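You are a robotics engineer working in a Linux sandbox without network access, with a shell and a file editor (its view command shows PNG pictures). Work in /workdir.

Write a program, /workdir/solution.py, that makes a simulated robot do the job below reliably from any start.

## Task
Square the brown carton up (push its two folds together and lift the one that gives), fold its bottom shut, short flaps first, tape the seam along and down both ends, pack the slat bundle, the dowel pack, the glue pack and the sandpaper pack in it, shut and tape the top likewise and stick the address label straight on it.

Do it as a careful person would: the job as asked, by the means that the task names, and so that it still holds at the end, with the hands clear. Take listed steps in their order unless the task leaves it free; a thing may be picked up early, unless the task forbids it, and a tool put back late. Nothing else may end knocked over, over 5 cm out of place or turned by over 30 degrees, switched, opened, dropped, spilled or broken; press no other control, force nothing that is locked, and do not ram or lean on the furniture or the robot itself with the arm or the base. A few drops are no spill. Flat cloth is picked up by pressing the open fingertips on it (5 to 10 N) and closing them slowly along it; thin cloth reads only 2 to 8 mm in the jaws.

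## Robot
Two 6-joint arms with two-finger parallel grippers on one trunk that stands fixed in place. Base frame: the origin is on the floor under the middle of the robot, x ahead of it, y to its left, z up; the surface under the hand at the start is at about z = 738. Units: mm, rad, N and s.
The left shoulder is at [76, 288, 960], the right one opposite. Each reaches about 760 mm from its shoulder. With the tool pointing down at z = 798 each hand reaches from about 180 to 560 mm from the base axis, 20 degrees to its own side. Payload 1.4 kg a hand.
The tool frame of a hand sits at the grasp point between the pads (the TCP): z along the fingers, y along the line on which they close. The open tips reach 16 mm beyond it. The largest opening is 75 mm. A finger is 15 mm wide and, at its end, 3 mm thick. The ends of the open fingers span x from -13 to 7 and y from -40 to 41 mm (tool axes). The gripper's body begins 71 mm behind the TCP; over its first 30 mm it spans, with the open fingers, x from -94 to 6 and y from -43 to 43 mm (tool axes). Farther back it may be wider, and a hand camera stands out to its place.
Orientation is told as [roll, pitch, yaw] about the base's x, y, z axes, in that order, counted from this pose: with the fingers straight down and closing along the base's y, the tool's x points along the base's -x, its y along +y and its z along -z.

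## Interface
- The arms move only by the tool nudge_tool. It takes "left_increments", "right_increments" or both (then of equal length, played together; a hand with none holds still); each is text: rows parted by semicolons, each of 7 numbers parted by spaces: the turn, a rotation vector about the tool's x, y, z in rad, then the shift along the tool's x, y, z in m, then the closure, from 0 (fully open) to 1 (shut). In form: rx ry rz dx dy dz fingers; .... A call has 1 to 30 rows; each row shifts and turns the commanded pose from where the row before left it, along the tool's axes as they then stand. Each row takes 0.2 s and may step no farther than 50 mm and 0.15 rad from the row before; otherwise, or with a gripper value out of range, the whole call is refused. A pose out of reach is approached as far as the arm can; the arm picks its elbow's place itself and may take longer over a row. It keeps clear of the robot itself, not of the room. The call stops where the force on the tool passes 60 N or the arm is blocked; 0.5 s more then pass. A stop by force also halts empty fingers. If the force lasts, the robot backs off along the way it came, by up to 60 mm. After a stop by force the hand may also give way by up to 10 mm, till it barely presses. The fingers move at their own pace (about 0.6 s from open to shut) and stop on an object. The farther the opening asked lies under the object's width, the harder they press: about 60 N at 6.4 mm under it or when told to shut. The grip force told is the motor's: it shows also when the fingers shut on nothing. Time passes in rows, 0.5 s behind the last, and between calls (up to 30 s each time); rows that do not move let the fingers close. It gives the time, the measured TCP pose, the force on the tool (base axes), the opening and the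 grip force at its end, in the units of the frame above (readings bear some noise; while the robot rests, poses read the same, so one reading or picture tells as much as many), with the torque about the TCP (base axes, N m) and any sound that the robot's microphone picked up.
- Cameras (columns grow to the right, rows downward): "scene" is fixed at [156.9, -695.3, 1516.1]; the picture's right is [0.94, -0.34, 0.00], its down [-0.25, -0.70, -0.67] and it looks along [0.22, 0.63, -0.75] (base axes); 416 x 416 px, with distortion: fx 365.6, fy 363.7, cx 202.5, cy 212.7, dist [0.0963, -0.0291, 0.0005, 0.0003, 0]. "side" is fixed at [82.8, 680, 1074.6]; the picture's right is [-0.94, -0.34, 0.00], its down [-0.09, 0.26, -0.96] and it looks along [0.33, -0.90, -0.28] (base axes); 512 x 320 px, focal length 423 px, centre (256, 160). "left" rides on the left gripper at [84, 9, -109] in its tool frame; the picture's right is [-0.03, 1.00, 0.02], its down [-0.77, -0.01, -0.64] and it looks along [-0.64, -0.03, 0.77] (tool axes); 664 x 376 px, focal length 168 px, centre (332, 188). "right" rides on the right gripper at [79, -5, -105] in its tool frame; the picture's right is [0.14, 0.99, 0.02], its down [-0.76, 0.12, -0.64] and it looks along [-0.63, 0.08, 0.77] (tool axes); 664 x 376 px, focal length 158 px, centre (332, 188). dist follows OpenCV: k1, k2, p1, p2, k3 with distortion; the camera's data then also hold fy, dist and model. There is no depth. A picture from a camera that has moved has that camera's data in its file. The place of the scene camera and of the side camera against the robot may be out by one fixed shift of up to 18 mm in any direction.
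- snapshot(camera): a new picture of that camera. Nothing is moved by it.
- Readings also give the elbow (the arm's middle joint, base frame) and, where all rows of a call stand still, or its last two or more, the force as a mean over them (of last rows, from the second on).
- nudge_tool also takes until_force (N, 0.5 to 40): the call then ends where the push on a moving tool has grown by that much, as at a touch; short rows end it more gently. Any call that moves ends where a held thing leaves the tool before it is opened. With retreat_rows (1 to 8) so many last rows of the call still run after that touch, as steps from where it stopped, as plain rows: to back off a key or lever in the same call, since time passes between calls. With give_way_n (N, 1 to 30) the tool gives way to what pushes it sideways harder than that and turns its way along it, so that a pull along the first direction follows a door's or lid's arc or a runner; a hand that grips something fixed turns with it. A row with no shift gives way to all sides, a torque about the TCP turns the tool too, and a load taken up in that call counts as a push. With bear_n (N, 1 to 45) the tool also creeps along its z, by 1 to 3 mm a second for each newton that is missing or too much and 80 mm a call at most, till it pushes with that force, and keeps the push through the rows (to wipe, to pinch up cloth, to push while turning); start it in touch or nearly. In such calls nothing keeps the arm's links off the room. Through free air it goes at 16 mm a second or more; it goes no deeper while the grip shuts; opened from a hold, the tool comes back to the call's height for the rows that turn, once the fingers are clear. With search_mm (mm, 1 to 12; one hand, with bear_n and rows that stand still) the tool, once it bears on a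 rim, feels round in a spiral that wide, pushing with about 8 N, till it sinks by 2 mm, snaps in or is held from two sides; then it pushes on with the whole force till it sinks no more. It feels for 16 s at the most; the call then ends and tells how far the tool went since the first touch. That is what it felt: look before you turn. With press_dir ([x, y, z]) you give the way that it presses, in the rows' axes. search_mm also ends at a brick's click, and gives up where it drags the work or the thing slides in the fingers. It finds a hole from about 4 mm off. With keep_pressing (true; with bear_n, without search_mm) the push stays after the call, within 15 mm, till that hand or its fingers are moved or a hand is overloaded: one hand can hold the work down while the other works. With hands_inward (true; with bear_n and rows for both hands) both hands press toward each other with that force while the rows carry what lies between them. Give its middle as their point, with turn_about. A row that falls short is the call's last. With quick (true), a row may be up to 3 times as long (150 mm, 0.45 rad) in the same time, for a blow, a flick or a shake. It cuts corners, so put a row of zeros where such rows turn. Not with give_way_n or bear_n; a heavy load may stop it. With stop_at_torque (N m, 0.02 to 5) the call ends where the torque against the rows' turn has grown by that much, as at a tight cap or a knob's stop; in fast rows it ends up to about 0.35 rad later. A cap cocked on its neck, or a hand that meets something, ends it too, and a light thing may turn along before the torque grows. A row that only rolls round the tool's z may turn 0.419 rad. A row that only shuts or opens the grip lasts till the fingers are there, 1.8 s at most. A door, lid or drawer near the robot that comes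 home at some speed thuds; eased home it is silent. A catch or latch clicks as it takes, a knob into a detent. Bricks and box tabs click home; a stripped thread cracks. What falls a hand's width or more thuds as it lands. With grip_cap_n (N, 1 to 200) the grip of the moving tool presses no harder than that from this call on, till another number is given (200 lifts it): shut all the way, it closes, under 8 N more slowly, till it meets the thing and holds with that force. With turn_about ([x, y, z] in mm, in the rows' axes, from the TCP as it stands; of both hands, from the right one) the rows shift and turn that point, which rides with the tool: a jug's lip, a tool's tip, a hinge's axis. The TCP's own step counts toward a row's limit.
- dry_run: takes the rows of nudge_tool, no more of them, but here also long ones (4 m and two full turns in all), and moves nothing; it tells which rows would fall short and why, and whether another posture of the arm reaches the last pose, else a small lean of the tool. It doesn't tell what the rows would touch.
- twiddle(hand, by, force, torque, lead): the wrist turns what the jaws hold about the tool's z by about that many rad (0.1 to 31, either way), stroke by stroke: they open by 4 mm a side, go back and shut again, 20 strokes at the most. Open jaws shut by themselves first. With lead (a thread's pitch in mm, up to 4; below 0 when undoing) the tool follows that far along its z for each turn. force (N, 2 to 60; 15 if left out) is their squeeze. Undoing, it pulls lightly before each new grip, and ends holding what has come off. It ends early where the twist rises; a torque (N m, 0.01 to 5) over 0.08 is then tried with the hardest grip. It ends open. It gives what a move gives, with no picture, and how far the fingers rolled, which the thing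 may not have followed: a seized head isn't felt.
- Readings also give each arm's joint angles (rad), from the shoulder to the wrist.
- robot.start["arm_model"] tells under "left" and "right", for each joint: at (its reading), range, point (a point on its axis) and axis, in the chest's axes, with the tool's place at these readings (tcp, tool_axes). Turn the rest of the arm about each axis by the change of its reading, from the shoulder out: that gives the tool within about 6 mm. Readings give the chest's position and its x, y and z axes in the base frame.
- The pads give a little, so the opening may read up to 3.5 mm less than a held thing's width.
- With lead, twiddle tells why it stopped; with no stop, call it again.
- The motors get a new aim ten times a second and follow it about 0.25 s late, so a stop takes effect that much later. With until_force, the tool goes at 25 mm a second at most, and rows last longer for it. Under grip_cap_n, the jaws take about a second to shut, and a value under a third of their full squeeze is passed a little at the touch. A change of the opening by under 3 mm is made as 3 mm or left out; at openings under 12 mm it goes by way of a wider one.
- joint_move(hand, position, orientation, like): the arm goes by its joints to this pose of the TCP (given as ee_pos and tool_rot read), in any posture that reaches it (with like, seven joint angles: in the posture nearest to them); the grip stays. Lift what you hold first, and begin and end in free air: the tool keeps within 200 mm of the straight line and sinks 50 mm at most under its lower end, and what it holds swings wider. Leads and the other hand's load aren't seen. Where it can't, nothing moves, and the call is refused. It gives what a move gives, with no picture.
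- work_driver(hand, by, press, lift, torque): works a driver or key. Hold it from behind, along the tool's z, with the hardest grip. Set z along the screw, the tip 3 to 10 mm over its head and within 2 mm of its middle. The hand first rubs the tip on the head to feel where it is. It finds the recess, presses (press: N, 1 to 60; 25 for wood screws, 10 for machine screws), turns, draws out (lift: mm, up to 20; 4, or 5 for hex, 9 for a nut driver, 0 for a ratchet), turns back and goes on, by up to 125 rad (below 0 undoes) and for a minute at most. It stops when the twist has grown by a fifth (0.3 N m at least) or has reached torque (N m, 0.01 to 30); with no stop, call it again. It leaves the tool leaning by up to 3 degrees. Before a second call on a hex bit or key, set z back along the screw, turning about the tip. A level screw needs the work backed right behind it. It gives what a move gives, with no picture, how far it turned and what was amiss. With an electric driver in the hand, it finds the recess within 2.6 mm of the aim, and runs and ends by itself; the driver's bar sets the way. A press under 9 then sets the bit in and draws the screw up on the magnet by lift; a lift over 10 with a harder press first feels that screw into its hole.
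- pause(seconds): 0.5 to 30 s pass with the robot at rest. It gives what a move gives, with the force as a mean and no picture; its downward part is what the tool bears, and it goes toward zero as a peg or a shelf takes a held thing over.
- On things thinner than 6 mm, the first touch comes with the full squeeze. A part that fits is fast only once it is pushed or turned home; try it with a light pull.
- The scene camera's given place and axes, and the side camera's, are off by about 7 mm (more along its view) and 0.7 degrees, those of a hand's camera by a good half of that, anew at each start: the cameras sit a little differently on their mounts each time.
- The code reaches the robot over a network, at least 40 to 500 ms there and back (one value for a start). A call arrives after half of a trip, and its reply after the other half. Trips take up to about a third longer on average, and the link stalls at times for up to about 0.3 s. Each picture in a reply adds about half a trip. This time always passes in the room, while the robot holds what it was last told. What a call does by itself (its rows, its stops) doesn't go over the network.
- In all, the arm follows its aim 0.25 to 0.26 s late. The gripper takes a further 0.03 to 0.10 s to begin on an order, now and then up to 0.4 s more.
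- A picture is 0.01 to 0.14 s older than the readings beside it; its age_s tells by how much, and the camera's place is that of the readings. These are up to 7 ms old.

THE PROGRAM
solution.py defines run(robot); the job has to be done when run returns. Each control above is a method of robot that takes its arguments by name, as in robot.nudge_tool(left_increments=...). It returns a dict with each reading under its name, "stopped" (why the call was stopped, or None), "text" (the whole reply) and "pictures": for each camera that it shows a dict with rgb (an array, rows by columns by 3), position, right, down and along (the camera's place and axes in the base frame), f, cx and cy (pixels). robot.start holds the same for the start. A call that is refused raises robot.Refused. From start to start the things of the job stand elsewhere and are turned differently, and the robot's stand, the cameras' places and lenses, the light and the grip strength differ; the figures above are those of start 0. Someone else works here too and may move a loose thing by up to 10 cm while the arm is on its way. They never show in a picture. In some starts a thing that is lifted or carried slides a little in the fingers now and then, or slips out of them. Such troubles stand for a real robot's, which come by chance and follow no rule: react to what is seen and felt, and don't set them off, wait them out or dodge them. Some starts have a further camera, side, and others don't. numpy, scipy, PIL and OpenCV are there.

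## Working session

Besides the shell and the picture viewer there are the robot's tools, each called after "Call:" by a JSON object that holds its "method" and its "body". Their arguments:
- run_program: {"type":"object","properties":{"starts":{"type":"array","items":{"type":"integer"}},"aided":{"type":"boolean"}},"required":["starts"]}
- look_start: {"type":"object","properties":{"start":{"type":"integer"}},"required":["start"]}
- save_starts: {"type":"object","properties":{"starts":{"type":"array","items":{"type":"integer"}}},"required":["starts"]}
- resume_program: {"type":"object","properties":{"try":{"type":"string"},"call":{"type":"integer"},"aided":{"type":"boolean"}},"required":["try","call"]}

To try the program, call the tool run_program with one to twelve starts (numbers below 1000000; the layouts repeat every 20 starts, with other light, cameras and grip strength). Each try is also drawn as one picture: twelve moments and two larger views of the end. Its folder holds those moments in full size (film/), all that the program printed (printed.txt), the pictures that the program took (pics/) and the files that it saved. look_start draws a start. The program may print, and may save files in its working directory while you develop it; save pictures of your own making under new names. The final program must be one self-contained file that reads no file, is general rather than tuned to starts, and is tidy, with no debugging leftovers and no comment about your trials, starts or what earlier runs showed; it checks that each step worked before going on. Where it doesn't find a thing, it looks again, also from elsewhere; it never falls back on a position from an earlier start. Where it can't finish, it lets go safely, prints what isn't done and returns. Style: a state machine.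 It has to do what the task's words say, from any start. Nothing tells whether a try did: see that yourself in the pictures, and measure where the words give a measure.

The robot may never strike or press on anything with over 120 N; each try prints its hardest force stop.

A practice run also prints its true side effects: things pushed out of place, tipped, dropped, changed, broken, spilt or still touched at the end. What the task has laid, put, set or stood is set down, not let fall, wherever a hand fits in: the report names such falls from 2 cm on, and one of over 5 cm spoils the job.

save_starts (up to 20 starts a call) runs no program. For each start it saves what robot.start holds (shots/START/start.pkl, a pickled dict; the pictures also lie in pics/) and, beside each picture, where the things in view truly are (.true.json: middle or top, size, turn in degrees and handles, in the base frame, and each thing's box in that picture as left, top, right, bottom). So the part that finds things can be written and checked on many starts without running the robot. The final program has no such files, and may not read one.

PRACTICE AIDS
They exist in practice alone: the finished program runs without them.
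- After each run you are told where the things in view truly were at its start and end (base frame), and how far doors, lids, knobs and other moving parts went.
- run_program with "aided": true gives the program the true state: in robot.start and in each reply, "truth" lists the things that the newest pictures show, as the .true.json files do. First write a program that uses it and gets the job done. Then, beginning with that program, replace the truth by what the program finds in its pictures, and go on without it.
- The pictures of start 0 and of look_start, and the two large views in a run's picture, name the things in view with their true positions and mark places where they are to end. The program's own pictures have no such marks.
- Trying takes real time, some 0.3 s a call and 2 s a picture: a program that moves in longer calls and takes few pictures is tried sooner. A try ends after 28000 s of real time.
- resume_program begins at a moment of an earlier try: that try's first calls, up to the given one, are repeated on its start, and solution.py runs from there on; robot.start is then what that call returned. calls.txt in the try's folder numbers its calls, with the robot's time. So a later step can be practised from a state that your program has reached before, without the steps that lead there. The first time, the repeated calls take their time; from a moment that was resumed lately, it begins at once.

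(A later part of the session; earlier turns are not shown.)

```bash
cd /workdir/dev; cat carton.py arms.py plan.py
```

```text
# ---------------------------------------------------------------- the carton
SQUARE = math.pi / 2
REACH_OF_WALL, HINGE_HEIGHT, FLAP, TOP = (122.0, 87.0), (46.5, 50.5), 86.0, 52.5


class Carton(NamedTuple):
    """Its x runs along the seam and its z toward the end in work. That end points up, or sideways at a square pitch.

    The sides are numbered round z from +x, so 0 and 2 bear the short flaps. A flap's angle grows as it is folded in."""
    x: float
    y: float
    floor: float
    yaw: float
    pitch: float = 0.0
    shear: float = 0.0
    flap0: float = 0.0
    flap1: float = 0.0
    flap2: float = 0.0
    flap3: float = 0.0
    other_flaps: float = 0.0

    def angle(self, side):
        return self[6 + side]

    def folded(self, sides, angle):
        return self._replace(**{f"flap{side}": angle for side in sides})

    def moved(self, place):
        return self._replace(x=place[..., 0, 3], y=place[..., 1, 3], yaw=yaw_of(place))

    def place(self):
        return placed(self.x, self.y, self.floor, self.yaw)

    def pose(self):
        height = ((REACH_OF_WALL[1] * np.cos(self.shear) + 2) * np.abs(np.sin(self.pitch))
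                  + (TOP + (FLAP - 2) * np.cos(self.other_flaps)) * np.cos(self.pitch))
        return placed(self.x, self.y, self.floor + height, self.yaw) @ about(0, self.pitch)

    def hinge(self, side, angle=0.0):
        """The pose of a flap at this angle: x out of its outer face, z from the middle of the hinge to its edge."""
        reach, height = REACH_OF_WALL[side % 2], HINGE_HEIGHT[side % 2]
        wall = (placed(reach * np.sin(self.shear), reach * np.cos(self.shear), height, SQUARE) if side % 2
                else placed(reach, 0, height, -self.shear))
        return self.pose() @ about(2, math.pi * (side // 2)) @ wall @ about(1, -angle)

    def boxes(self, without=()):
        boxes = []
        for side in range(4):
            hinge, width, height = self.hinge(side), REACH_OF_WALL[1 - side % 2], HINGE_HEIGHT[side % 2]
            flap = vec(2, width - 4, FLAP / 2)
            boxes += [(hinge @ placed(0, 0, -height), vec(2, width, height)),
                      (hinge @ placed(0, 0, -2 * height) @ about(1, self.other_flaps) @ placed(0, 0, -FLAP / 2), flap)]
            if side not in without:
                boxes.append((hinge @ about(1, -self.angle(side)) @ placed(0, 0, FLAP / 2), flap))
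        return boxes


# ---------------------------------------------------------------- moving the arms
TIP = vec(-3, 0, 16)                    # the end of the shut fingers, in tool axes
CAMERA = frame((82, 0, -107), aim((-0.64, 0, 0.77), EY))
WIDEST = 75.0


class Trouble(Exception):
    """A step didn't work."""


class Arms:
    """Both arms. Poses are true ones: the errors of the motors' readings are taken out here."""

    def __init__(self, robot):
        self.robot, self.reading, self.heard = robot, robot.start, []
        self.errors = {h: 0 * ERROR_SPREAD for h in HANDS}
        self.opening = {h: WIDEST for h in HANDS}
        self.carried = {h: NO_BALLS for h in HANDS}
        self.weight = {h: (0.0, TIP) for h in HANDS}
        self.command = {h: self.read_pose(h) for h in HANDS}
        self.aimed = {h: self.pose(h) for h in HANDS}

    def read_pose(self, hand):
        return frame(self.reading[hand + "_ee_pos"], Rotation.from_euler("xyz", self.reading[hand + "_tool_rot"]).as_matrix() @ DOWN)

    def read_joints(self, hand):
        return np.delete(self.reading[hand + "_joint angles"], 2)

    def joints(self, hand):
        q = self.read_joints(hand)
        strain = np.clip(q - joints_for(hand, self.command[hand])[0], -0.5, 0.5)
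        return q + sag(q) + self.errors[hand][:6] + JOINT_FLEX * JOINT_STIFFNESS * strain

    def pose(self, hand):
        return shifted(tool_pose(hand, self.joints(hand)), self.errors[hand][12:])

    def tip(self, hand):
        return apply(self.pose(hand), TIP)

    def width(self, hand):
        return self.reading[hand + "_gripper_width"]

    def balls(self, hand):
        return arm_balls(hand, self.joints(hand), self.width(hand), self.carried[hand]) + (*self.errors[hand][12:], 0)

    def motor_pose(self, hand, T):
        """What the motors are told so that the loaded arm comes to a true pose."""
        q = joints_for(hand, shifted(T, -self.errors[hand][12:]))[0]
        weight, centre = self.weight[hand]
        if weight:
            q = q + jacobian(hand, q, centre)[2] * weight * (1 / JOINT_STIFFNESS + JOINT_FLEX)
        return tool_pose(hand, np.clip(q - sag(q) - self.errors[hand][:6], JOINT_LOW + (0, 0, 0.3, 0.02, 0, 0.02), JOINT_HIGH - 0.02))

    def move(self, paths, step=30.0, rows=1):
        """Moves the hands together through their poses, by at most step mm in a row."""
        paths = {h: np.reshape(path, (-1, 4, 4)) for h, path in paths.items()}
        tracks = {h: [self.command[h]] for h in paths}
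        for i in range(max(map(len, paths.values()))):
            legs = {h: (tracks[h][-1], self.motor_pose(h, path[min(i, len(path) - 1)])) for h, path in paths.items()}
            changes = [inverse(A) @ B for A, B in legs.values()]
            n = math.ceil(max([rows] + [np.linalg.norm(D[:3, 3]) / step for D in changes]
                              + [np.linalg.norm(to_rotvec(D[:3, :3])) / 0.13 for D in changes]))
            for h, (A, B) in legs.items():
                tracks[h] += [blend(A, B, (k + 1) / n) for k in range(n)]
        self.aimed.update({h: path[-1] for h, path in paths.items()})
        for first in range(0, len(tracks[h]) - 1, 30):
            self.play({h: track[first:first + 31] for h, track in tracks.items()})

    def play(self, tracks, **settings):
        rows = {}
        for h, track in tracks.items():
            changes = [inverse(A) @ B for A, B in zip(track, track[1:])]
            rows[h + "_increments"] = ";".join(" ".join(f"{v:.7f}" for v in (
                *to_rotvec(D[:3, :3]), *D[:3, 3] / 1000, 1 - self.opening[h] / WIDEST)) for D in changes)
        self.reading = self.robot.nudge_tool(**rows, **settings)
        self.command.update({h: track[-1] for h, track in tracks.items()})
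        self.heard += re.findall(r"\w+", " ".join(re.findall(r"heard:(.*)", self.reading["text"])))
        if self.reading["stopped"] or "out of reach" in self.reading["text"]:
            for h in tracks:
                self.command[h] = self.read_pose(h)
                self.aimed[h] = self.pose(h)
            raise Trouble(f"the move ended early: {self.reading['stopped'] or 'out of reach'}")

    def grip(self, hand, opening, force=200):
        if opening != self.opening[hand]:
            self.opening[hand] = opening
            self.play({hand: [self.command[hand]] * 3}, grip_cap_n=force)

    def wait(self, seconds):
        self.reading = self.robot.pause(seconds=seconds)

    def route(self, hand, goal, boxes, alone=False):
        """Poses that lead to a goal, clear of the boxes and of the other arm; None if there is no way."""
        other = self.balls(OTHER[hand])

        def gap(q):
            balls = arm_balls(hand, q, self.width(hand), self.carried[hand])
            return np.min([gap_to_self(hand, balls), gap_between(balls, other) + (1000 if alone else -10), gap_to_boxes(balls, boxes)], 0)

        ends = joints_for(hand, self.aimed[hand])[0], joints_for(hand, goal)[0]
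        path = find_path(*ends, gap, 35.0) or find_path(*ends, gap, 20.0)
        if path is None:
            return None
        way = np.r_[0, np.cumsum(np.abs(np.diff(path, axis=0) * (1.4, 1.4, 1.2, 1, 1, 1)).max(1) + 1e-9)]
        shares = np.linspace(0, way[-1], int(way[-1] / 0.085) + 2)[1:]
        return [tool_pose(hand, q) for q in np.column_stack([np.interp(shares, way, angles) for angles in np.transpose(path)])]

    def travel(self, hand, goal, boxes):
        path = self.route(hand, goal, boxes)
        if not path:
            raise Trouble(f"the {hand} arm finds no free way")
        self.move({hand: path}, step=45)
        if np.linalg.norm(self.tip(hand) - apply(goal, TIP)) > 30:
            raise Trouble(f"the {hand} arm met something on its way")

    def look(self, hand):
        picture = self.robot.snapshot(camera=hand)["pictures"][hand]
        view = View(hand, picture, self.read_pose(hand), {h: self.joints(h) - self.errors[h][:6] for h in HANDS},
                    {h: self.width(h) for h in HANDS})
        return view.place(self.errors, self.carried)


# ---------------------------------------------------------------- choosing how to hold the hands
TURNS = np.array([turn(EZ, heading) @ turn(EY, -rad(tilt)) @ DOWN @ turn(EZ, rad(roll)) for tilt in range(0, 100, 10)
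                  for heading in np.linspace(0, 2 * math.pi, max(1, int(30 * math.sin(rad(tilt)))), endpoint=False)
                  for roll in range(0, 360, 15)])
AMPLE, ENOUGH = 25.0, 8.0               # ratings: hundredths of a rad from the joints' limits, or mm of room


class Options(NamedTuple):
    """Ways for one hand to go through the stages of a move."""
    poses: np.ndarray                   # (ways, stages, 4, 4)
    opening: float = 0.0
    carried: np.ndarray = NO_BALLS
    touching: int = 2                   # so many of a finger's balls, from its tip on, may touch table and carton
    liking: np.ndarray = 0.0


def tips_at(points, turns):
    """Tool poses that put the fingertips at each of the points, with each of the turns."""
    return frame(np.asarray(points, float) - (turns @ TIP)[..., None, :], turns[..., None, :, :])


def rate(hand, options, scenes):
    """How much room each way leaves; scenes holds the boxes that stand about at each stage."""
    q, margin = joints_for(hand, options.poses)
    score = np.minimum(100 * margin.min(1), AMPLE)
    tips = [len(options.carried) + first + k for first in (0, len(FINGER_BALLS)) for k in range(options.touching)]
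    for stage, boxes in enumerate(scenes):
        alive = np.flatnonzero(score > 0)
        if len(alive):
            balls = arm_balls(hand, q[alive, stage], options.opening, options.carried)
            gap = np.minimum(gap_to_boxes(np.delete(balls, tips, 1), boxes, 10.0),
                             gap_to_boxes(balls, [box for box in boxes if isinstance(box, Solid)], 10.0))
            score[alive] = np.min([score[alive], gap_to_self(hand, balls) / 2 + 6, 2 * gap + ENOUGH], 0)
    return score + (score >= ENOUGH) * (3 * np.minimum(margin.min(1), 0.6) + options.liking - np.min(options.liking))


def sweep(hand, options, ways):
    """The arm's balls in these ways: (stages, ways, balls, 4)."""
    return np.array([arm_balls(hand, q, options.opening, options.carried)
                     for q in joints_for(hand, options.poses[ways])[0].swapaxes(0, 1)])


def choose(options, scenes):
    """The best way for each of one or two hands that work at once, and the rating of that choice."""
    scores = {h: rate(h, o, scenes) for h, o in options.items()}
    best = min(s.max() for s in scores.values()), {h: s.argmax() for h, s in scores.items()}
    if len(options) == 1 or best[0] < ENOUGH:
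        return best
    rng, found = np.random.default_rng(0), []
    ways = {h: np.argsort(-s - 12 * rng.random(len(s)) * (s >= ENOUGH))[:min(150, (s >= ENOUGH).sum())] for h, s in scores.items()}
    balls = {h: sweep(h, options[h], ways[h]) for h in HANDS}
    for attempt in range(4):
        now = {h: rng.integers(len(ways[h])) if attempt else scores[h][ways[h]].argmax() for h in HANDS}
        for h in (HANDS * 2)[attempt % 2:][:3]:
            other = OTHER[h]
            gap = np.min([gap_between(a, b[now[other], None]) for a, b in zip(balls[h], balls[other])], 0) - 10
            own, others = scores[h][ways[h]], scores[other][ways[other][now[other]]]
            least = np.minimum(gap, np.minimum(own, others))
            merit = np.minimum(least, AMPLE) + 0.05 * np.minimum(gap, 50) + 0.2 * (own + others)
            now[h] = merit.argmax()
        found.append((merit.max(), least[now[h]], {h: ways[h][now[h]] for h in HANDS}))
    return max(found, key=lambda f: f[0])[1:]


def viewpoints(target, distances, count=4000):
    """Tool poses from which the hand's camera sees a target past the fingers."""
    rng = np.random.default_rng(0)
    spread = lambda low, high: np.radians(rng.uniform(low, high, count))
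    return (frame(target) @ about(2, spread(0, 360)) @ about(1, spread(115, 160)) @ placed(0, 0, -rng.uniform(*distances, count))
            @ about(2, spread(0, 360)) @ about(0, spread(-24, -14)) @ about(1, spread(-28, 28)) @ inverse(CAMERA))
```

```bash
cd /workdir/dev; cat hook.py mk.sh o.sh fake.py
```

```text
# ================= development harness
import pickle, time, traceback, sys, os
np.set_printoptions(precision=0, suppress=True, linewidth=200, floatmode='fixed', formatter={'float':lambda v:'%.0f'%v})
_out=open('out.txt','w')
def LOG(*a): _out.write(' '.join(map(str,a))+'\n'); _out.flush()
def show(c): return 'C(%.0f %.0f y%.0f p%.0f s%.0f|%.0f %.0f %.0f %.0f)'%(c.x,c.y,*np.degrees(c[3:10]))
def xyy(T): return '(%.0f %.0f y%.0f)'%(T[0,3],T[1,3],np.degrees(yaw_of(T)))
def dsc(R): z=R[:3,2]; return 'az%.0f tilt%.0f cam%s'%(np.degrees(math.atan2(z[1],z[0])),np.degrees(math.acos(np.clip(-z[2],-1,1))),R[:3,0]*10)
class Proxy:
    def __init__(s,r): s.r=r; s.n=0; s.start=r.start; s.Refused=r.Refused; s.truth={}; s.fresh={}; s.t=0
    def take(s,r):
        s.n+=1; s.t=r.get('time',s.t); return r
    def snapshot(s,**k):
        r=s.take(s.r.snapshot(**k)); t={t['name'].replace('brown carton ',''):t for t in r.get('truth') or []}; s.truth.update(t); s.fresh.update(t); return r
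    def nudge_tool(s,**k):
        r=s.take(s.r.nudge_tool(**k)); s.fresh={}
        extra=[l for l in r['text'].split('\n') if l and not l.startswith(('stops so','time','left_','right_','chest')) and 'joints allow' not in l]
        if extra: LOG('   >>',s.n,*[e[:150] for e in extra])
        return r
    def pause(s,**k): s.fresh={}; return s.take(s.r.pause(**k))
def true_carton(t,prior,top):
    A=[];B=[]; a=[v for v in (t.get('left wall',{}).get('now'),t.get('right wall',{}).get('now'),180-t['back wall']['now'] if 'back wall' in t else None) if v is not None]
    if not a: return None
    s,c=math.sin(rad(a[0])),math.cos(rad(a[0])); W=dict(front=(87*s,87*c,50.5),back=(-87*s,-87*c,50.5),left=(0,122,46.5),right=(0,-122,46.5))
    for n,(px,py,h) in W.items():
        for e,sg in(('top',1),('bottom',-1)):
            k='%s %s flap'%(n,e)
            if k in t: A.append([px,py,sg*h]); B.append(t[k]['pivot'])
        k=n+' wall' if n!='front' else 'brown carton'
        if k in t: A.append([px,py,0]); B.append(t[k]['centre'])
    A=np.array(A,float);B=np.array(B,float)
    if len(A)<3 or np.linalg.svd(A-A.mean(0))[1][1]<20: return None
    R=Rotation.align_vectors(B-B.mean(0),A-A.mean(0))[0].as_matrix(); p=B.mean(0)-R@A.mean(0)
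    top=top and R[2,2]>-.7; z=R[:,2]*(1 if top else -1); x=R[:,1]; lying=abs(z[2])<.7
    x=x*np.sign(np.cross(z,x)[2] if lying else x[:2]@(math.cos(prior.yaw),math.sin(prior.yaw))); M=np.column_stack([x,np.cross(z,x),z]).T@R
    b=M@(*W['back'][:2],0); fl=list(prior[6:10]); miss=[]
    for n,w in W.items():
        d=M@(*w[:2],0); side=(0 if d[0]>0 else 2) if n in('left','right') else (1 if d[1]>0 else 3); k='%s %s flap'%(n,'top' if top else 'bottom')
        if k in t: fl[side]=rad(t[k]['now'])
        else: miss.append(side)
    tilt=np.degrees(max(abs(x[2]),abs(z[2]) if lying else math.acos(min(z[2],1))))
    other=[round(v['now']) for k,v in t.items() if ('bottom' if top else 'top')+' flap' in k and abs(v['now']-90*top)>6]
    return Carton(p[0],p[1],prior.floor,math.atan2(x[1],x[0]),SQUARE*lying,math.atan(b[0]/b[1]),*fl,SQUARE*top),miss,('TILT %.0f '%tilt if tilt>4 else '')+('other %s'%other if other else '')
class Dev(Job):
    looks=[]
    def truth(s):
        r=s.arms.robot; return true_carton(r.fresh,s.carton,bool(s.carton.other_flaps))
    def see_carton(s,views,*a,**k):
        r=s.arms.robot; who=sys._getframe(1).f_code.co_name; prior=s.carton
        if FAKE: return True
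        t=s.truth()
        if t is None and r.truth: r.snapshot(camera='scene'); t=s.truth()
        if SAVE: Dev.looks.append(dict(call=r.n,who=who,state=s.state,prior=tuple(prior),truth=t and tuple(t[0]),miss=t and t[1],note=t and t[2],views=[dict(v.__dict__,image=cv2.imencode('.png',np.uint8(np.exp(v.image)-7.5))[1],free=np.packbits(v.free)) for v in views]))
        if TRUE_CARTON:
            ok=t is not None
            if ok: s.carton=t[0]
            LOG('  ',r.n,who,show(s.carton),*(t[1:] if ok else ['NONE']))
        else:
            ok=Job.see_carton(s,views,*a,**k); LOG('  ',r.n,who,ok,show(s.carton),*([show(t[0]),t[2]] if t else []))
        return ok
    def see_thing(s,thing,views,reach):
        if FAKE: return True
        b=thing.pose; ok=Job.see_thing(s,thing,views,reach); t=s.arms.robot.fresh.get({'tape gun':'red tape gun','label':'address label'}.get(thing.name,thing.name))
        if SAVE: Dev.looks.append(dict(call=s.arms.robot.n,who='thing',name=thing.name,prior=b,half=thing.half,truth=t,views=[dict(v.__dict__,image=cv2.imencode('.png',np.uint8(np.exp(v.image)-7.5))[1],free=np.packbits(v.free)) for v in views]))
        LOG('  ',s.arms.robot.n,'see',thing.name[:5],len(views),ok,xyy(thing.pose),'d%.0f'%apart(b,thing.pose),*(['err',np.r_[thing.pose[:2,3]-t['centre'][:2],np.degrees(wrap(yaw_of(thing.pose)-rad(t['yaw']),SQUARE))]] if t else []),NOTE.pop()); return ok
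    def plan(s,options,scenes,purpose):
        t=time.process_time(); ways=Job.plan(s,options,scenes,purpose)
        LOG('  ',s.arms.robot.n,'plan',purpose,'%.0f'%LAST[0],*['%s %s'%(h[0],dsc(options[h].poses[w,1])) for h,w in ways.items()]); return ways
    def choose_places(s):
        f=FAKE and '/tmp/fake/%d/places.pkl'%s.arms.robot.r.layout
        if f and os.path.exists(f): s.places=pickle.load(open(f,'rb')); return s.clear_space
        r=Job.choose_places(s)
        if f: pickle.dump(s.places,open(f,'wb'))
        return r
    def take_stock(s,views):
        if not FAKE:
            try: Job.take_stock(s,views)
            finally: Dev.looks.append(dict(call=s.arms.robot.n,who='survey',truth=dict(s.arms.robot.truth),floor=s.floor,table=s.table,views=[dict(v.__dict__,image=cv2.imencode('.png',np.uint8(np.exp(v.image)-7.5))[1],free=np.packbits(v.free)) for v in views]))
            T=s.arms.robot.truth; LOG('   found',*['%s %.0f/%.2f'%(n[:4],np.linalg.norm(t.pose[:2,3]-T[k]['centre'][:2]),t.clarity) for n,t in s.things.items() for k in [{'tape gun':'red tape gun','label':'address label'}.get(n,n)] if k in T],'floor err %.1f'%(s.floor+11.5-T['slat bundle']['centre'][2]) if T else ''); return
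        s.table,th=pickle.load(open('/workdir/dev/found.pkl','rb'))[s.arms.robot.r.layout]; s.floor=s.table[2,3]+50
        for n,(p,h) in th.items(): k=s.things[n]=Thing(n); k.pose,k.half=p,h
        s.carton=Carton(0,0,s.floor,0,SQUARE,rad(88)).moved(s.things.pop('flat carton').pose)
def why(hand,T,boxes,opening=0,carried=NO_BALLS,other=None):
    q,m=joints_for(hand,T); b=arm_balls(hand,q,opening,carried); g=np.array([gap_to_box(b,*x)[0] for x in boxes]); i,j=np.unravel_index(g.argmin(),g.shape)
    LOG('     why',hand,T[:3,3],dsc(T),'q',np.round(q,2).tolist(),'m %.2f self %.0f box %d ball %d gap %.0f'%(m,gap_to_self(hand,b)[0],i,j-len(carried),g.min()),'' if other is None else 'other %.0f'%gap_between(b,other)[0])
_moves=open('moves.txt','w'); _play=Arms.play; FLOOR=[0]
def play(s,tracks,**k):
    try: _play(s,tracks,**k)
    finally: _moves.write('%d '%s.robot.n+' | '.join('%s %s e%s F%s w%.0f'%(h[0],s.tip(h)-FLOOR[0]*EZ,s.tip(h)-apply(s.aimed[h],TIP),vec(*s.reading[h+'_force']),s.width(h)) for h in HANDS if h in tracks or np.linalg.norm(s.reading[h+'_force'])>4)+'\n'); _moves.flush()
Arms.play=play
_route=Arms.route
def route(s,h,g,b,alone=False):
    p=_route(s,h,g,b,alone)
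    if not p:
        for T in (s.aimed[h],g): why(h,T,b,s.width(h),s.carried[h],s.balls(OTHER[h]))
    return p
Arms.route=route
NOTE=[]; LAST=[0]; _choose=choose
def choose(*a):
    r=_choose(*a); LAST[0]=r[0]; return r
def dump(job):
    d=dict(job.__dict__); d['arms']={k:v for k,v in job.arms.__dict__.items() if k not in('robot','look')}; d['things']={n:t.__dict__ for n,t in job.things.items()}; d['packed']=[t.name for t in job.packed]; d['carton']=job.carton and tuple(job.carton); d['held']={}; d['views']=[]
    return pickle.dumps(d)
def PEEK(job,*cams):
    if FAKE: return
    r=job.arms.robot
    for c in cams or ('scene',):
        try: r.snapshot(camera=c)
        except r.Refused: r.snapshot(camera='scene')
    t=job.truth(); LOG('     peek',r.n,*([show(t[0]),t[2]] if t else []),*[job.arms.tip(h)-(0,0,job.floor) for h in HANDS])
def run(robot):
    global FAKE
    FAKE=type(robot).__name__=='Fake'; r=Proxy(robot); states={}; Dev.looks=[]
    if RESUME:
        d=pickle.loads(pickle.load(open(RESUME[0]+'/states.pkl','rb'))[RESUME[1]]); r.start=d['arms']['reading']; job=Dev(r); a=job.arms; a.__dict__.update(d.pop('arms')); job.__dict__.update(d); r.n=RESUME[1]
        job.things={n:Thing(n) for n in d['things']}
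        for n,t in job.things.items(): t.__dict__.update(d['things'][n])
        job.packed=[job.things[n] for n in d['packed']]; job.carton=Carton(*d['carton']); state=getattr(job,RESUME[2] or job.state)
        if FAKE: robot.T=dict(a.command); robot.start.update(a.reading)
    else: job=Dev(r); state=job.survey
    if FAKE: robot.job=job; job.arms.look=lambda h:type('V',(),dict(pose=job.arms.pose(h)@CAMERA,hand=h))
    troubles=0; count={}
    try:
        while state:
            FLOOR[0]=job.floor; n=job.state=state.__name__; states.setdefault(r.n,dump(job)); count[n]=count.get(n,0)+1
            LOG('==',n,'call',r.n,'t %.0f cpu %.0f'%(r.t,time.process_time()))
            if n==STOP[0] and job.strips>=STOP[1] or count[n]>12: LOG('STOP',n); break
            try:
                state=state()
                if n=='choose_places': LOG('   floor %.1f'%job.floor,show(job.carton),*[k+xyy(T) for k,T in job.places.items()])
            except Trouble as e:
                LOG('TROUBLE',r.n,n,e,'%.0f'%LAST[0],[f.name for f in traceback.extract_tb(e.__traceback__)[2:]]); troubles+=1
                if job.carton: PEEK(job)
                if troubles>=TROUBLES: break
                job.let_go()
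                if job.carton: job.inspect()
        else: LOG('DONE')
    except Exception: LOG('CRASH',traceback.format_exc()[-900:])
    pickle.dump(states,open('states.pkl','wb'))
    if SAVE and not FAKE: pickle.dump(Dev.looks,open('looks.pkl','wb'))
RESUME=None; STOP=('',0); TROUBLES=2; TRUE_CARTON=True; SAVE=True
#!/bin/bash
# mk.sh ["python settings"]  -> development build
cd /workdir/dev; cat kin.py body.py sight.py find.py things.py carton.py arms.py plan.py bench.py job.py hook.py > ../solution.py; [ -f extra.py ] && cat extra.py >> ../solution.py; echo "$1" >> ../solution.py; python3 -m py_compile ../solution.py
#!/bin/bash
# o.sh RUN [FROMCALL]: compact log of all starts of a run
for d in /workdir/runs/$1*; do echo "## $(basename $d)"; awk -v f=${2:-0} '{ if ($1=="==") c=$4; if (c>=f) print }' $d/out.txt | sed -e 's/ cam\[[^]]*\]//g' -e 's/ t [0-9]* cpu.*//' -e 's/^ *//' -e 's/ call / /' | grep -v '^== clear_space' | grep -v -e 'plan move the.*[ek] [0-9]' -e 'see .* True .* d[0-9] ' -e ' glance C' | sed -e 's|-0\b|0|g' | cut -c1-170; done
"""kinematic stand-in: fake.py LAYOUT...  -> /tmp/fake/N/out.txt"""
import os; os.environ['OMP_NUM_THREADS']=os.environ['OPENBLAS_NUM_THREADS']='1'
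import sys,pickle,importlib.util
sys.path.insert(0,'/workdir/dev')
from kin import *
from multiprocessing import Pool
class Fake:
    class Refused(Exception): pass
    def __init__(s,i):
        s.layout=i; s.start=pickle.load(open(f'/workdir/shots/{i}/start.pkl','rb')); s.start.pop('pictures')
        s.T={h:frame(s.start[h+'_ee_pos'],Rotation.from_euler('xyz',s.start[h+'_tool_rot']).as_matrix()@DOWN) for h in HANDS}
    def rep(s,text=''):
        r=dict(s.start); r['text']=text
        for h in HANDS:
            q=joints_for(h,s.T[h])[0]; w,c=s.job.arms.weight[h]
            if w: q=q-jacobian(h,q-jacobian(h,q,c)[2]*w/JOINT_STIFFNESS,c)[2]*w/JOINT_STIFFNESS
            T=tool_pose(h,q); r[h+'_ee_pos']=list(T[:3,3]); r[h+'_tool_rot']=list(Rotation.from_matrix(T[:3,:3]@DOWN).as_euler('xyz')); r[h+'_joint angles']=list(np.insert(q,2,0))
        return r
    def nudge_tool(s,**k):
        text=''; f=sys._getframe(); L={}
        while f: L[f.f_code.co_name]=f.f_locals; f=f.f_back
        for h in HANDS:
            for row in (k.get(h+'_increments') or '').split(';'):
                if row:
                    v=np.array(row.split(),float); s.T[h]=s.T[h]@frame(v[3:6]*1000,from_rotvec(v[:3])); q,m=joints_for(h,s.T[h])
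                    assert np.linalg.norm(v[3:6])<.05 and np.linalg.norm(v[:3])<.15 and 0<=v[6]<=1
                    if m<.025: text='!! limit %s %s'%(h,np.round(q,2).tolist())
                    if 'grip' in L: s.start[h+'_gripper_width']=max(75*(1-v[6]),s.job.width_of(L['pick']['thing']) if 'pick' in L else 2.6 if 'pinch' in L else 0)
        r=s.rep(text)
        if 'raise_to' in L: r.update({k:v for k,v in s.last.items() if k.startswith('left')})
        s.last=r; return r
    def pause(s,seconds): return s.rep()
def one(i):
    d='/tmp/fake/%d'%i; os.makedirs(d,exist_ok=True); os.chdir(d); cv2.setNumThreads(1)
    sp=importlib.util.spec_from_file_location('sol','/workdir/solution.py'); m=importlib.util.module_from_spec(sp); sp.loader.exec_module(m); m.TROUBLES=1
    lean=m.leaning; m.leaning=lambda h,T,*a,**k:T if sys._getframe(2).f_code.co_name=='raise_to' else lean(h,T,*a,**k)
    m.run(Fake(i)); t=open('out.txt').read(); L=t.split('\n')
    print(i,[l for l in L if l.startswith('==')][-1],'lim',t.count('!!'),[l.strip()[-110:] for l in L[-7:] if l.strip(' ~^')] if 'CRASH' in t else L[-2][:170],flush=True)
if __name__=='__main__': Pool(2,maxtasksperchild=1).map(one,[int(a) for a in sys.argv[1:]] or range(20),1)
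```

```bash
cd /workdir/dev; cat sight.py find.py things.py
```

```text
# ---------------------------------------------------------------- the arms' and cameras' errors
JOINT_FLEX = np.radians([0, 0.05, 0.04, 0.4, 0.95, 0.7])      # per N m of the arm's own weight
ERROR_SPREAD = np.r_[np.radians([0.5, 0.6, 0.5, 2.5, 2, 2.5]), [3] * 3, [0.005] * 3, [1.5] * 3]
MIDDLE_POSTURE = vec(0, 0.42, 2.0, 0.72, 1.57, 0)


def error_modes(hand):
    """Errors of the joints, of the camera's place and turn, and of the arm's foot. They cancel at the tool in mid reach."""
    modes = np.diag(ERROR_SPREAD)
    modes[12:, :6] = -1000 * jacobian(hand, MIDDLE_POSTURE, (0, 0, 0))[:3] * ERROR_SPREAD[:6]
    return modes


def weight_torques(q):
    def energy(q):
        heights = np.r_[arm_points("right", q)[:, 2], apply(tool_pose("right", q), (-35, 0, -110))[2]]
        return 9.81e-3 * heights @ (0.6, 1.05, 0.675, 0.585, 0.75)
    return (energy(q) - np.array([energy(q + 1e-4 * e) for e in np.eye(6)])) / 1e-4


def sag(q, allowed_for=weight_torques(MIDDLE_POSTURE)):
    """How far the links bend under their weight, unseen by the motors."""
    return JOINT_FLEX * (weight_torques(q) - allowed_for)


class View:
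    """A picture from a hand's camera. Its colours are logarithms, so that shade leaves their differences alone."""

    def __init__(self, hand, picture, tool, joints, openings):
        self.hand, self.image, self.f = hand, np.log(np.float32(picture["rgb"]) + 8), picture["f"]
        self.centre = vec(picture["cx"], picture["cy"]) - 0.5
        axes = Rotation.from_matrix(np.column_stack([picture[k] for k in ("right", "down", "along")])).as_matrix()
        self.mount = inverse(tool) @ frame(picture["position"], axes)
        self.joints, self.openings = joints, openings

    def pose_with(self, errors):
        e = errors[self.hand]
        return frame(e[12:]) @ tool_pose(self.hand, self.joints[self.hand] + e[:6]) @ self.mount @ frame(e[6:9], from_rotvec(e[9:12]))

    def place(self, errors, carried={}):
        """Sets the camera's true pose and marks the pixels that the robot doesn't hide."""
        self.pose = self.pose_with(errors)
        balls = np.vstack([arm_balls(h, self.joints[h] + errors[h][:6], self.openings[h] + 16, carried.get(h, NO_BALLS))[0]
                           + (*errors[h][12:], 0) for h in HANDS])
        rows, columns = self.image.shape[:2]
        rays = self.rays(np.stack(np.meshgrid(np.arange(1.5, columns, 4), np.arange(1.5, rows, 4)), -1))
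        rays /= np.linalg.norm(rays, axis=-1, keepdims=True)
        toward = apply(inverse(self.pose), balls[:, :3])
        distance = np.linalg.norm(toward, axis=1)
        radius = balls[:, 3] + 3 + 0.03 * distance
        clear = distance > radius + 25
        hidden = (rays @ toward[clear].T > np.sqrt(distance[clear] ** 2 - radius[clear] ** 2)).any(-1)
        if self.pose[2, 3] > 900 or self.pose[0, 3] > 170:
            plate = first_hit(self.pose[:3, 3], rays.reshape(-1, 3) @ self.pose[:3, :3].T, frame([(0, 0, 825)]), vec((170, 445, 65)))
            hidden |= np.isfinite(plate).reshape(hidden.shape)
        self.free = cv2.resize(np.uint8(~hidden), (columns, rows), interpolation=cv2.INTER_NEAREST)
        return self

    def rays(self, pixels):
        return np.concatenate([(pixels - self.centre) / self.f, np.ones(pixels.shape[:-1] + (1,))], -1)

    def project(self, points):
        p = (points - self.pose[:3, 3]) @ self.pose[:3, :3]
        return np.float32(p[..., :2] / np.maximum(p[..., 2:], 1.0) * self.f + self.centre)

    def colours(self, pixels):
        return cv2.remap(self.image, pixels, None, cv2.INTER_LINEAR, borderMode=cv2.BORDER_REPLICATE)

    def shows(self, pixels):
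        return cv2.remap(self.free, pixels.reshape(-1, *pixels.shape[-2:]), None, cv2.INTER_NEAREST).reshape(pixels.shape[:-1]) > 0


PLAN_STEP, PLAN_CORNER = 1.5, vec(100, -700)


def plan_points(pixels, height):
    """Places of pixels (column, row) of the plan, the table as seen from above."""
    xy = PLAN_CORNER + PLAN_STEP * pixels[..., ::-1]
    return np.concatenate([xy, np.full(xy.shape[:-1] + (1,), float(height))], -1)


def plan_of(view, height):
    """The view's brightness laid out on a level plane, and where that is sharp enough."""
    points = plan_points(np.stack(np.meshgrid(np.arange(934), np.arange(534)), -1), height)
    pixels = view.project(points)
    sharp = np.linalg.norm(points - view.pose[:3, 3], axis=-1) < 2.6 * (view.pose[2, 3] - height)
    return view.colours(pixels).mean(-1), view.shows(pixels) & sharp


def match_marks(views, height, skip=()):
    """Pairs of plan pixels that show the same mark. It may stand above the plane, so its parallax isn't counted."""
    sift, found = cv2.SIFT_create(900, contrastThreshold=0.008, edgeThreshold=15), {}
    for i, view in enumerate(views):
        grey, seen = plan_of(view, height)
        image = np.uint8(np.clip(128 + 110 * (grey - cv2.blur(grey, (61, 61))), 0, 255))
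        marks = sift.detect(image, cv2.erode(np.uint8(seen), np.ones((9, 9))))
        marks, looks = sift.compute(image, [cv2.KeyPoint(*p, size, 0, 0, octave) for p, size, octave in
                                            sorted({(k.pt, k.size, k.octave) for k in marks})])
        if len(marks) > 20:
            found[i] = np.float32([k.pt for k in marks]), np.sqrt(looks / (looks.sum(1, keepdims=True) + 1))
    for i, j in itertools.combinations(found, 2):
        unlike = np.sqrt(np.maximum(2 - 2 * found[i][1] @ found[j][1].T, 0)) + (cdist(found[i][0], found[j][0]) > 80)
        best, (first, second) = unlike.argmin(1), np.partition(unlike, 1, axis=1)[:, :2].T
        sure = (first < 0.78 * second) & (first < 0.5) & (unlike.argmin(0)[best] == np.arange(len(best)))
        a, b = found[i][0][sure], found[j][0][best[sure]]
        warp, fits = cv2.findHomography(a, b, cv2.RANSAC, 4.0) if len(a) >= 15 else (None, None)
        if warp is not None and fits.sum() >= 12:
            near = np.linalg.norm(cv2.perspectiveTransform(a[None], warp)[0] - b, axis=1) < 16
            yield i, j, a[near], b[near], None


def match_grain(views, height, skip=()):
    """Pairs of plan pixels that show the same patch of the table's grain, weighted by how well it fixes each way."""
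    plans, bare = [], ~covered(plan_points(np.stack(np.meshgrid(np.arange(934), np.arange(534)), -1), height), skip, 15)
    for view in views:
        grey, seen = plan_of(view, height)
        grain = cv2.GaussianBlur(grey, (0, 0), 1.0) - cv2.GaussianBlur(grey, (0, 0), 4.0)
        plain = cv2.erode(np.uint8(seen & bare & (np.abs(grain) < 0.075)), np.ones((33, 33)))
        plans.append((np.uint8(np.clip(128 + 1500 * grain, 0, 255)), plain[::22, ::22] > 0))
    for i, j in itertools.combinations(range(len(views)), 2):
        a = np.float32(22 * np.argwhere(plans[i][1] & plans[j][1])[:, ::-1]).copy()
        if len(a) < 5:
            continue
        b = cv2.calcOpticalFlowPyrLK(plans[i][0], plans[j][0], a, None, winSize=(29, 29), maxLevel=1)[0]
        A, B = (np.float32([cv2.getRectSubPix(plans[k][0], (29, 29), p.tolist()) for p in points]) - 128
                for k, points in ((i, a), (j, np.clip(b, 0, (933, 533)))))
        alike = (A * B).sum((1, 2)) / np.sqrt((A * A).sum((1, 2)) * (B * B).sum((1, 2)) + 1)
        sure = (alike > 0.7) & (np.linalg.norm(b - a, axis=1) < 10)
        slopes = [np.stack(np.gradient(P[sure], axis=(1, 2)), -1) for P in (A, B)]
        shared = np.einsum("nrca,nrcb->nab", *slopes)
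        strength, ways = np.linalg.eigh(shared + shared.transpose(0, 2, 1))
        weight = np.sqrt(np.clip(strength / (np.abs(strength[:, 1:]) + 1), 0, 1))
        yield i, j, a[sure], b[sure], weight[:, :, None] * ways.transpose(0, 2, 1)


def fit_errors(views, matches, errors, height, tolerances):
    """The errors and the table's height under which matched pixels meet; also the share of them that do."""
    pairs = np.array([(i, j) for i, j, a, _, _ in matches for _ in a])
    rays = [np.vstack([views[m[k]].rays(views[m[k]].project(plan_points(m[2 + k], height))) for m in matches]) for k in (0, 1)]
    weights = None if matches[0][4] is None else np.vstack([m[4] for m in matches])
    modes = {h: error_modes(h) for h in HANDS}
    unpack = lambda x: {h: modes[h] @ part for h, part in zip(HANDS, np.split(x[:-1], 2))}

    def misses(x):
        poses = np.array([view.pose_with(unpack(x)) for view in views])[pairs.T]
        ways = np.einsum("knab,knb->kna", poses[..., :3, :3], rays)
        slants, drops = ways[..., :2] / ways[..., 2:], height + 10 * x[-1] - poses[..., 2, 3:]
        hits = poses[..., :2, 3] + drops * slants
        miss, parallax = hits[0] - hits[1], slants[1] - slants[0]
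        spread = np.linalg.norm(parallax, axis=1) + 1e-6
        blur = np.sqrt((drops[..., 0] ** 2 * (1 + (slants ** 2).sum(-1)) ** 1.5).mean(0)) / 300
        if weights is None:
            return (miss[:, 0] * parallax[:, 1] - miss[:, 1] * parallax[:, 0]) / spread / blur
        return (np.einsum("nab,nb->na", weights, miss) / blur[:, None]).ravel()

    x = np.r_[np.ravel([np.linalg.solve(modes[h], errors[h]) for h in HANDS]), 0.0]
    for tolerance in tolerances:
        miss = misses(x)
        trust = 1 / (1 + (miss / tolerance) ** 2) / (4 * tolerance)
        J = np.column_stack([(misses(x + 1e-3 * e) - miss) * trust / 1e-3 for e in np.eye(len(x))])
        J[:, -1] *= weights is not None
        x -= np.linalg.solve(J.T @ J + np.eye(len(x)), J.T @ (miss * trust) + x)
    return unpack(x), height + 10 * x[-1], np.mean(np.abs(misses(x)) < 1.0)


def calibrate(views, errors, height, match, tolerances, skip=()):
    """Improves the joints' and cameras' errors and the table's height from overlapping views of the table."""
    matches, share = [m for m in match([view.place(errors) for view in views], height, skip) if len(m[2])], 0.0
    if matches:
        errors, height, share = fit_errors(views, matches, errors, height, tolerances)
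    for view in views:
        view.place(errors)
    return errors, height, share


# ---------------------------------------------------------------- fitting shapes made of boxes to pictures
def first_hit(eye, rays, poses, halves):
    """How many of its own lengths each ray goes before it meets a box."""
    start = np.einsum("ba,bac->bc", eye - poses[:, :3, 3], poses[:, :3, :3])[:, None]
    slowness = 1 / (rays @ poses[:, :3, :3] + 1e-9)
    middle, span = -start * slowness, halves[:, None] * np.abs(slowness)
    near, far = (middle - span).max(-1), (middle + span).min(-1)
    return np.where((near < far) & (far > 0), near, np.inf).min(0)


def edge_points(halves, spacing):
    """Points along the edges of boxes: the box, the edge's axis and the place in half sizes."""
    rows = np.array([(box, axis, *np.roll(((2 * k + 1) / n - 1, u, v), axis))
                     for (box, axis), n in np.ndenumerate(np.int32(2 * halves / spacing + 0.5))
                     for k in range(n) for u in (-1, 1) for v in (-1, 1)])
    return rows[:, 0].astype(int), rows[:, 1].astype(int), rows[:, 2:]


class Outline:
    """The edges of a shape as the views see them, and how well the pictures bear them out for nearby shapes."""

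    def __init__(self, shape, values, views, tint, blur, inner):
        self.shape, self.tint, self.inner, self.probes = shape, tint, inner, []
        poses, halves = (a[0] for a in shape(values[None]))
        self.box, axis, self.place = edge_points(halves, max(6.0, halves.sum() / 100))
        points, ways = self.points(values[None])[0], poses[self.box, :3, axis]
        for view in views:
            eye = view.pose[:3, 3]
            pixels = view.project(points)
            along = view.project(points + ways) - pixels
            length = np.linalg.norm(along, axis=1, keepdims=True) + 1e-6
            scale = view.f / np.linalg.norm(points - eye, axis=1, keepdims=True)
            reach = np.maximum(1.0, blur * scale)
            across = np.float32(along[:, ::-1] * (1, -1) / length * reach)
            sides = [np.isfinite(first_hit(eye, view.rays(pixels + s * across) @ view.pose[:3, :3].T, poses, halves))
                     for s in (1, -1, 0.5 / reach, -0.5 / reach)]
            rim = (sides[0] != sides[1]) & (sides[2] != sides[3])
            used = view.shows(pixels + across) & view.shows(pixels - across) & (rim | (inner > 0))
            used &= first_hit(eye, points - eye, poses, halves) > 0.998
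            if used.any():
                self.probes.append((view, used, across[used], (rim * (2.0 * sides[0] - 1))[used], np.minimum(length, 0.8)[used, 0]))

    def points(self, values):
        poses, halves = self.shape(values)
        poses = poses[..., :3, :].swapaxes(-1, -2)
        return np.concatenate([self.place[self.box == b] @ (halves[:, b, :, None] * poses[:, b, :3]) + poses[:, b, 3:]
                               for b in range(poses.shape[1])], 1)

    def support(self, values):
        points, total = self.points(values), np.zeros(len(values))
        for view, used, across, rim, weight in self.probes:
            pixels = view.project(points[:, used])
            step = view.colours(pixels + across) - view.colours(pixels - across)
            contrast = rim * (step @ self.tint)
            total += contrast / (np.abs(contrast) + 0.3) @ weight
        return total

    def length(self):
        return sum(probe[-1].sum() for probe in self.probes)


def fit_shape(shape, guess, spread, views, tint, blurs=(12, 8, 6, 4, 3, 2, 1, 1, 1), inner=0.0):
    """The values near a guess with which a shape best fits the views, and how well it does."""
    rng, guess, spread = np.random.default_rng(0), np.array(guess, float), np.array(spread, float)
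    mean, scatter = np.zeros(len(guess)), np.eye(len(guess))
    for blur in blurs:
        outline = Outline(shape, guess + mean * spread, views, tint, blur, inner)
        tries = np.vstack([mean, rng.multivariate_normal(mean, scatter, 250)]).clip(-3, 3)
        best = tries[np.argsort(0.3 * (tries ** 2).sum(1) - outline.support(guess + tries * spread))[:20]]
        mean, scatter = best.mean(0), 0.8 * np.cov(best.T) + 0.2 * scatter
    values = guess + mean * spread
    return values, outline.support(values[None])[0] / (outline.length() + 8)


MAP_STEP = 4.0
MAP = np.stack(np.meshgrid(np.arange(-160, 960, MAP_STEP), np.arange(-800, 720, MAP_STEP), [0.0], indexing="ij"), -1)[:, :, 0]


def colour_map(views, height):
    """The colours on a level plane, mostly from the views that look down most steeply, and where any view sees it."""
    total, weights, points = 0.0, 0.0, MAP + (0, 0, height)
    for view in views:
        pixels = view.project(points)
        weight = view.shows(pixels) * ((view.pose[2, 3] - height) ** 2 / ((points - view.pose[:3, 3]) ** 2).sum(-1)) ** 4
        total, weights = total + weight[..., None] * view.colours(pixels), weights + weight
    return np.float32(total / (weights[..., None] + 1e-12)), weights > 1e-5


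def covered(points, boxes, margin=0.0):
    """Which points lie over or under one of these upright boxes."""
    inside = np.zeros(points.shape[:-1], bool)
    for pose, half in boxes:
        inside |= (np.abs((points - pose[:3, 3]) @ pose[:3, :2]) < half[:2] + margin).all(-1)
    return inside


def spots(boxes, image, valid, allowed, yaws):
    """Where (x, y, yaw) the plan of some boxes stands out from what lies round it, and by how much; the best first."""
    size = int(max(np.linalg.norm(np.abs(pose[:2, 3]) + half[:2]) for pose, half in boxes) / MAP_STEP) + 8
    patch = MAP[:2 * size + 1, :2 * size + 1] - MAP[size, size]
    layers, scores = np.float32(np.dstack([image * valid, image * image * valid, valid])), []
    for yaw in yaws:
        turned, parts = [(about(2, yaw) @ pose, half) for pose, half in boxes], []
        for kernel in (covered(patch, turned, -2), covered(patch, turned, 20) & ~covered(patch, turned, 4)):
            first, second, share = cv2.split(cv2.filter2D(layers, -1, np.float32(kernel / kernel.sum()), borderType=cv2.BORDER_CONSTANT))
            share = np.maximum(share, 1e-3)
            parts.append((first / share, np.sqrt(np.abs(second / share - (first / share) ** 2)), share))
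        (inside, uneven, inside_share), (ring, _, ring_share) = parts
        scores.append(np.where(allowed & (inside_share > 0.5) & (ring_share > 0.3), (inside - ring - 0.5 * uneven) * inside_share, -1))
    score, best = np.max(scores, 0), np.argmax(scores, 0)
    least = max(0.5 * score.max(), 0.03)
    while score.max() > least:
        at = np.unravel_index(score.argmax(), score.shape)
        yield (*MAP[at][:2], yaws[best[at]], score[at])
        score[np.linalg.norm(MAP - MAP[at], axis=-1) < 45] = -1


# ---------------------------------------------------------------- the table and the things on it
TABLE_HALF = vec(372, 675, 50)
PACKS = ("slat bundle", "sandpaper pack", "glue pack", "dowel pack")
KINDS = {  # half sizes, the share by which they vary, and the colours (red, green, blue) that set it off
    "tape gun": ((153, 62, 29), 0, (1, -0.9, -0.1)),
    "flat carton": ((205, 135.5, 5.5), 0, (0.7, 0.9, -1)),
    "label": ((57, 38, 38), 0, (0.3, 0.3, 0)),
    "leaflet": ((30, 210, 1), 0, (0, 0.5, 0.5)),
    "dowel pack": ((42, 23.5, 16), 0.04, (-2, 2, 0)),
    "sandpaper pack": ((49.5, 25.5, 12), 0.04, (1, 0.2, -1)),
    "slat bundle": ((100, 22.5, 11.5), 0.01, (0, 0.5, 0.5)),
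    "glue pack": ((54.5, 20, 17), 0.04, (-0.8, -0.2, 1.6)),
}
GUN_HANDLE = (placed(-91, -17.5, 0), vec(60, 11, 15))
LEAFLET = (placed(65, 0, 131) @ about(1, rad(35.5)), vec(2, 210, 163))
LABEL = (placed(0, 0, 38), vec(57, 38, 0.2))
LOOKS = {"tape gun": [GUN_HANDLE] + [(placed(35, 9, 0, rad(30 * k)), vec(52.5, 14.2, 24)) for k in range(6)],
         "leaflet": [LEAFLET], "label": [LABEL]}
BULK = {"tape gun": [GUN_HANDLE, (placed(35, 9, 0), vec(50, 50, 29)), (placed(112, -28, 0, rad(-30)), vec(48, 22, 29))],
        "leaflet": [(placed(90, 0, 0), vec(120, 235, 3)), LEAFLET], "label": [(placed(14, 0, 0), vec(71, 60, 39))]}


def find_table(views, height):
    """The table as a box, from the two longest straight edges: its near and its left one."""
    colours, seen = colour_map(views, height)
    seen = cv2.erode(np.uint8(seen), np.ones((7, 7))) > 0
    slopes = np.stack(np.gradient(cv2.GaussianBlur(colours, (0, 0), 1.5), axis=(0, 1)), -1)[seen]

    def peak(places, votes, span):
        counts, bins = np.histogram(places, 88, span, weights=votes)
        counts = np.convolve(counts, (1, 2, 1), "valid")
        return counts.max(), bins[counts.argmax()] + 6

    def edges(yaw):
        axes = about(2, yaw)[:2, :2]
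        steep = np.linalg.norm(slopes @ axes, axis=1)
        votes = np.maximum(steep - steep[:, ::-1], 0) / (steep.sum(1, keepdims=True) + 0.03)
        ahead, aside = (MAP[seen][:, :2] @ axes).T
        for_left, left = peak(aside, votes[:, 1], (398, 750))
        beside = (aside < left) & (aside > left - 2 * TABLE_HALF[1])
        for_near, near = peak(ahead, (votes[:, 0] - 0.35) * beside, (-2, 350))
        return 2 * for_left + for_near, yaw, near, left

    _, yaw, near, left = max(edges(rad(a)) for a in range(-45, 46))
    return about(2, yaw) @ frame(vec(near, left, height) + TABLE_HALF * (1, -1, -1))


class Thing:
    """Something that stands on the table; its pose is that of its middle. The label's is half way up its feeder."""

    def __init__(self, name):
        self.name, self.half, self.tint = name, vec(*KINDS[name][0]), vec(*KINDS[name][2])
        self.pose, self.clarity = None, 0.0

    def boxes(self, pose=None):
        pose = self.pose if pose is None else pose
        return [Solid(pose @ part, half) for part, half in BULK.get(self.name, [(np.eye(4), self.half)])]

    def shape(self, values):
        """Its boxes for rows of x, y, the table's height, yaw and scale."""
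        poses = placed(values[:, 0], values[:, 1], values[:, 2] + values[:, 4] * self.half[2], values[:, 3])[:, None]
        if self.name not in LOOKS:
            return poses, values[:, None, 4:] * self.half
        parts, halves = map(np.array, zip(*LOOKS[self.name]))
        return poses @ parts, np.broadcast_to(halves, (len(values),) + halves.shape)

    def fit(self, views, height, x, y, yaw):
        """Fits its shape near a place, and at first sight its size too; gives its pose, half sizes and how well it fits."""
        size = self.half.max()
        spread = 6 + size / 12, 6 + size / 12, 1.5, 0.03 + 10 / size, 0 if self.clarity else KINDS[self.name][1]
        (x, y, _, yaw, scale), fit = fit_shape(self.shape, (x, y, height, yaw, 1), spread, views, self.tint)
        return placed(x, y, height + scale * self.half[2], yaw), scale * self.half, fit

    def search(self, views, table, others, allowed, yaws):
        """Looks for it on a map of the table and fits its shape where it may be."""
        height = table[2, 3] + TABLE_HALF[2]
        colours, seen = colour_map(views, height + self.half[2] * (2 if self.name == "label" else 1.3))
        valid = seen & covered(MAP, [(table, TABLE_HALF)], -4) & ~covered(MAP, others, 8)
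        plan = {"tape gun": LOOKS["tape gun"], "leaflet": BULK["leaflet"][:1]}.get(self.name, [(np.eye(4), self.half)])
        found = []
        for *place, contrast in itertools.islice(spots(plan, colours @ self.tint, valid, allowed, yaws), 5):
            pose, _, fit = self.fit(views, height, *place)
            if not covered(pose[:3, 3], others):
                found.append((fit * contrast, *pose[:2, 3], yaw_of(pose)))
        return self.fit(views, height, *max(found)[1:]) if found else (None, self.half, 0.0)
```

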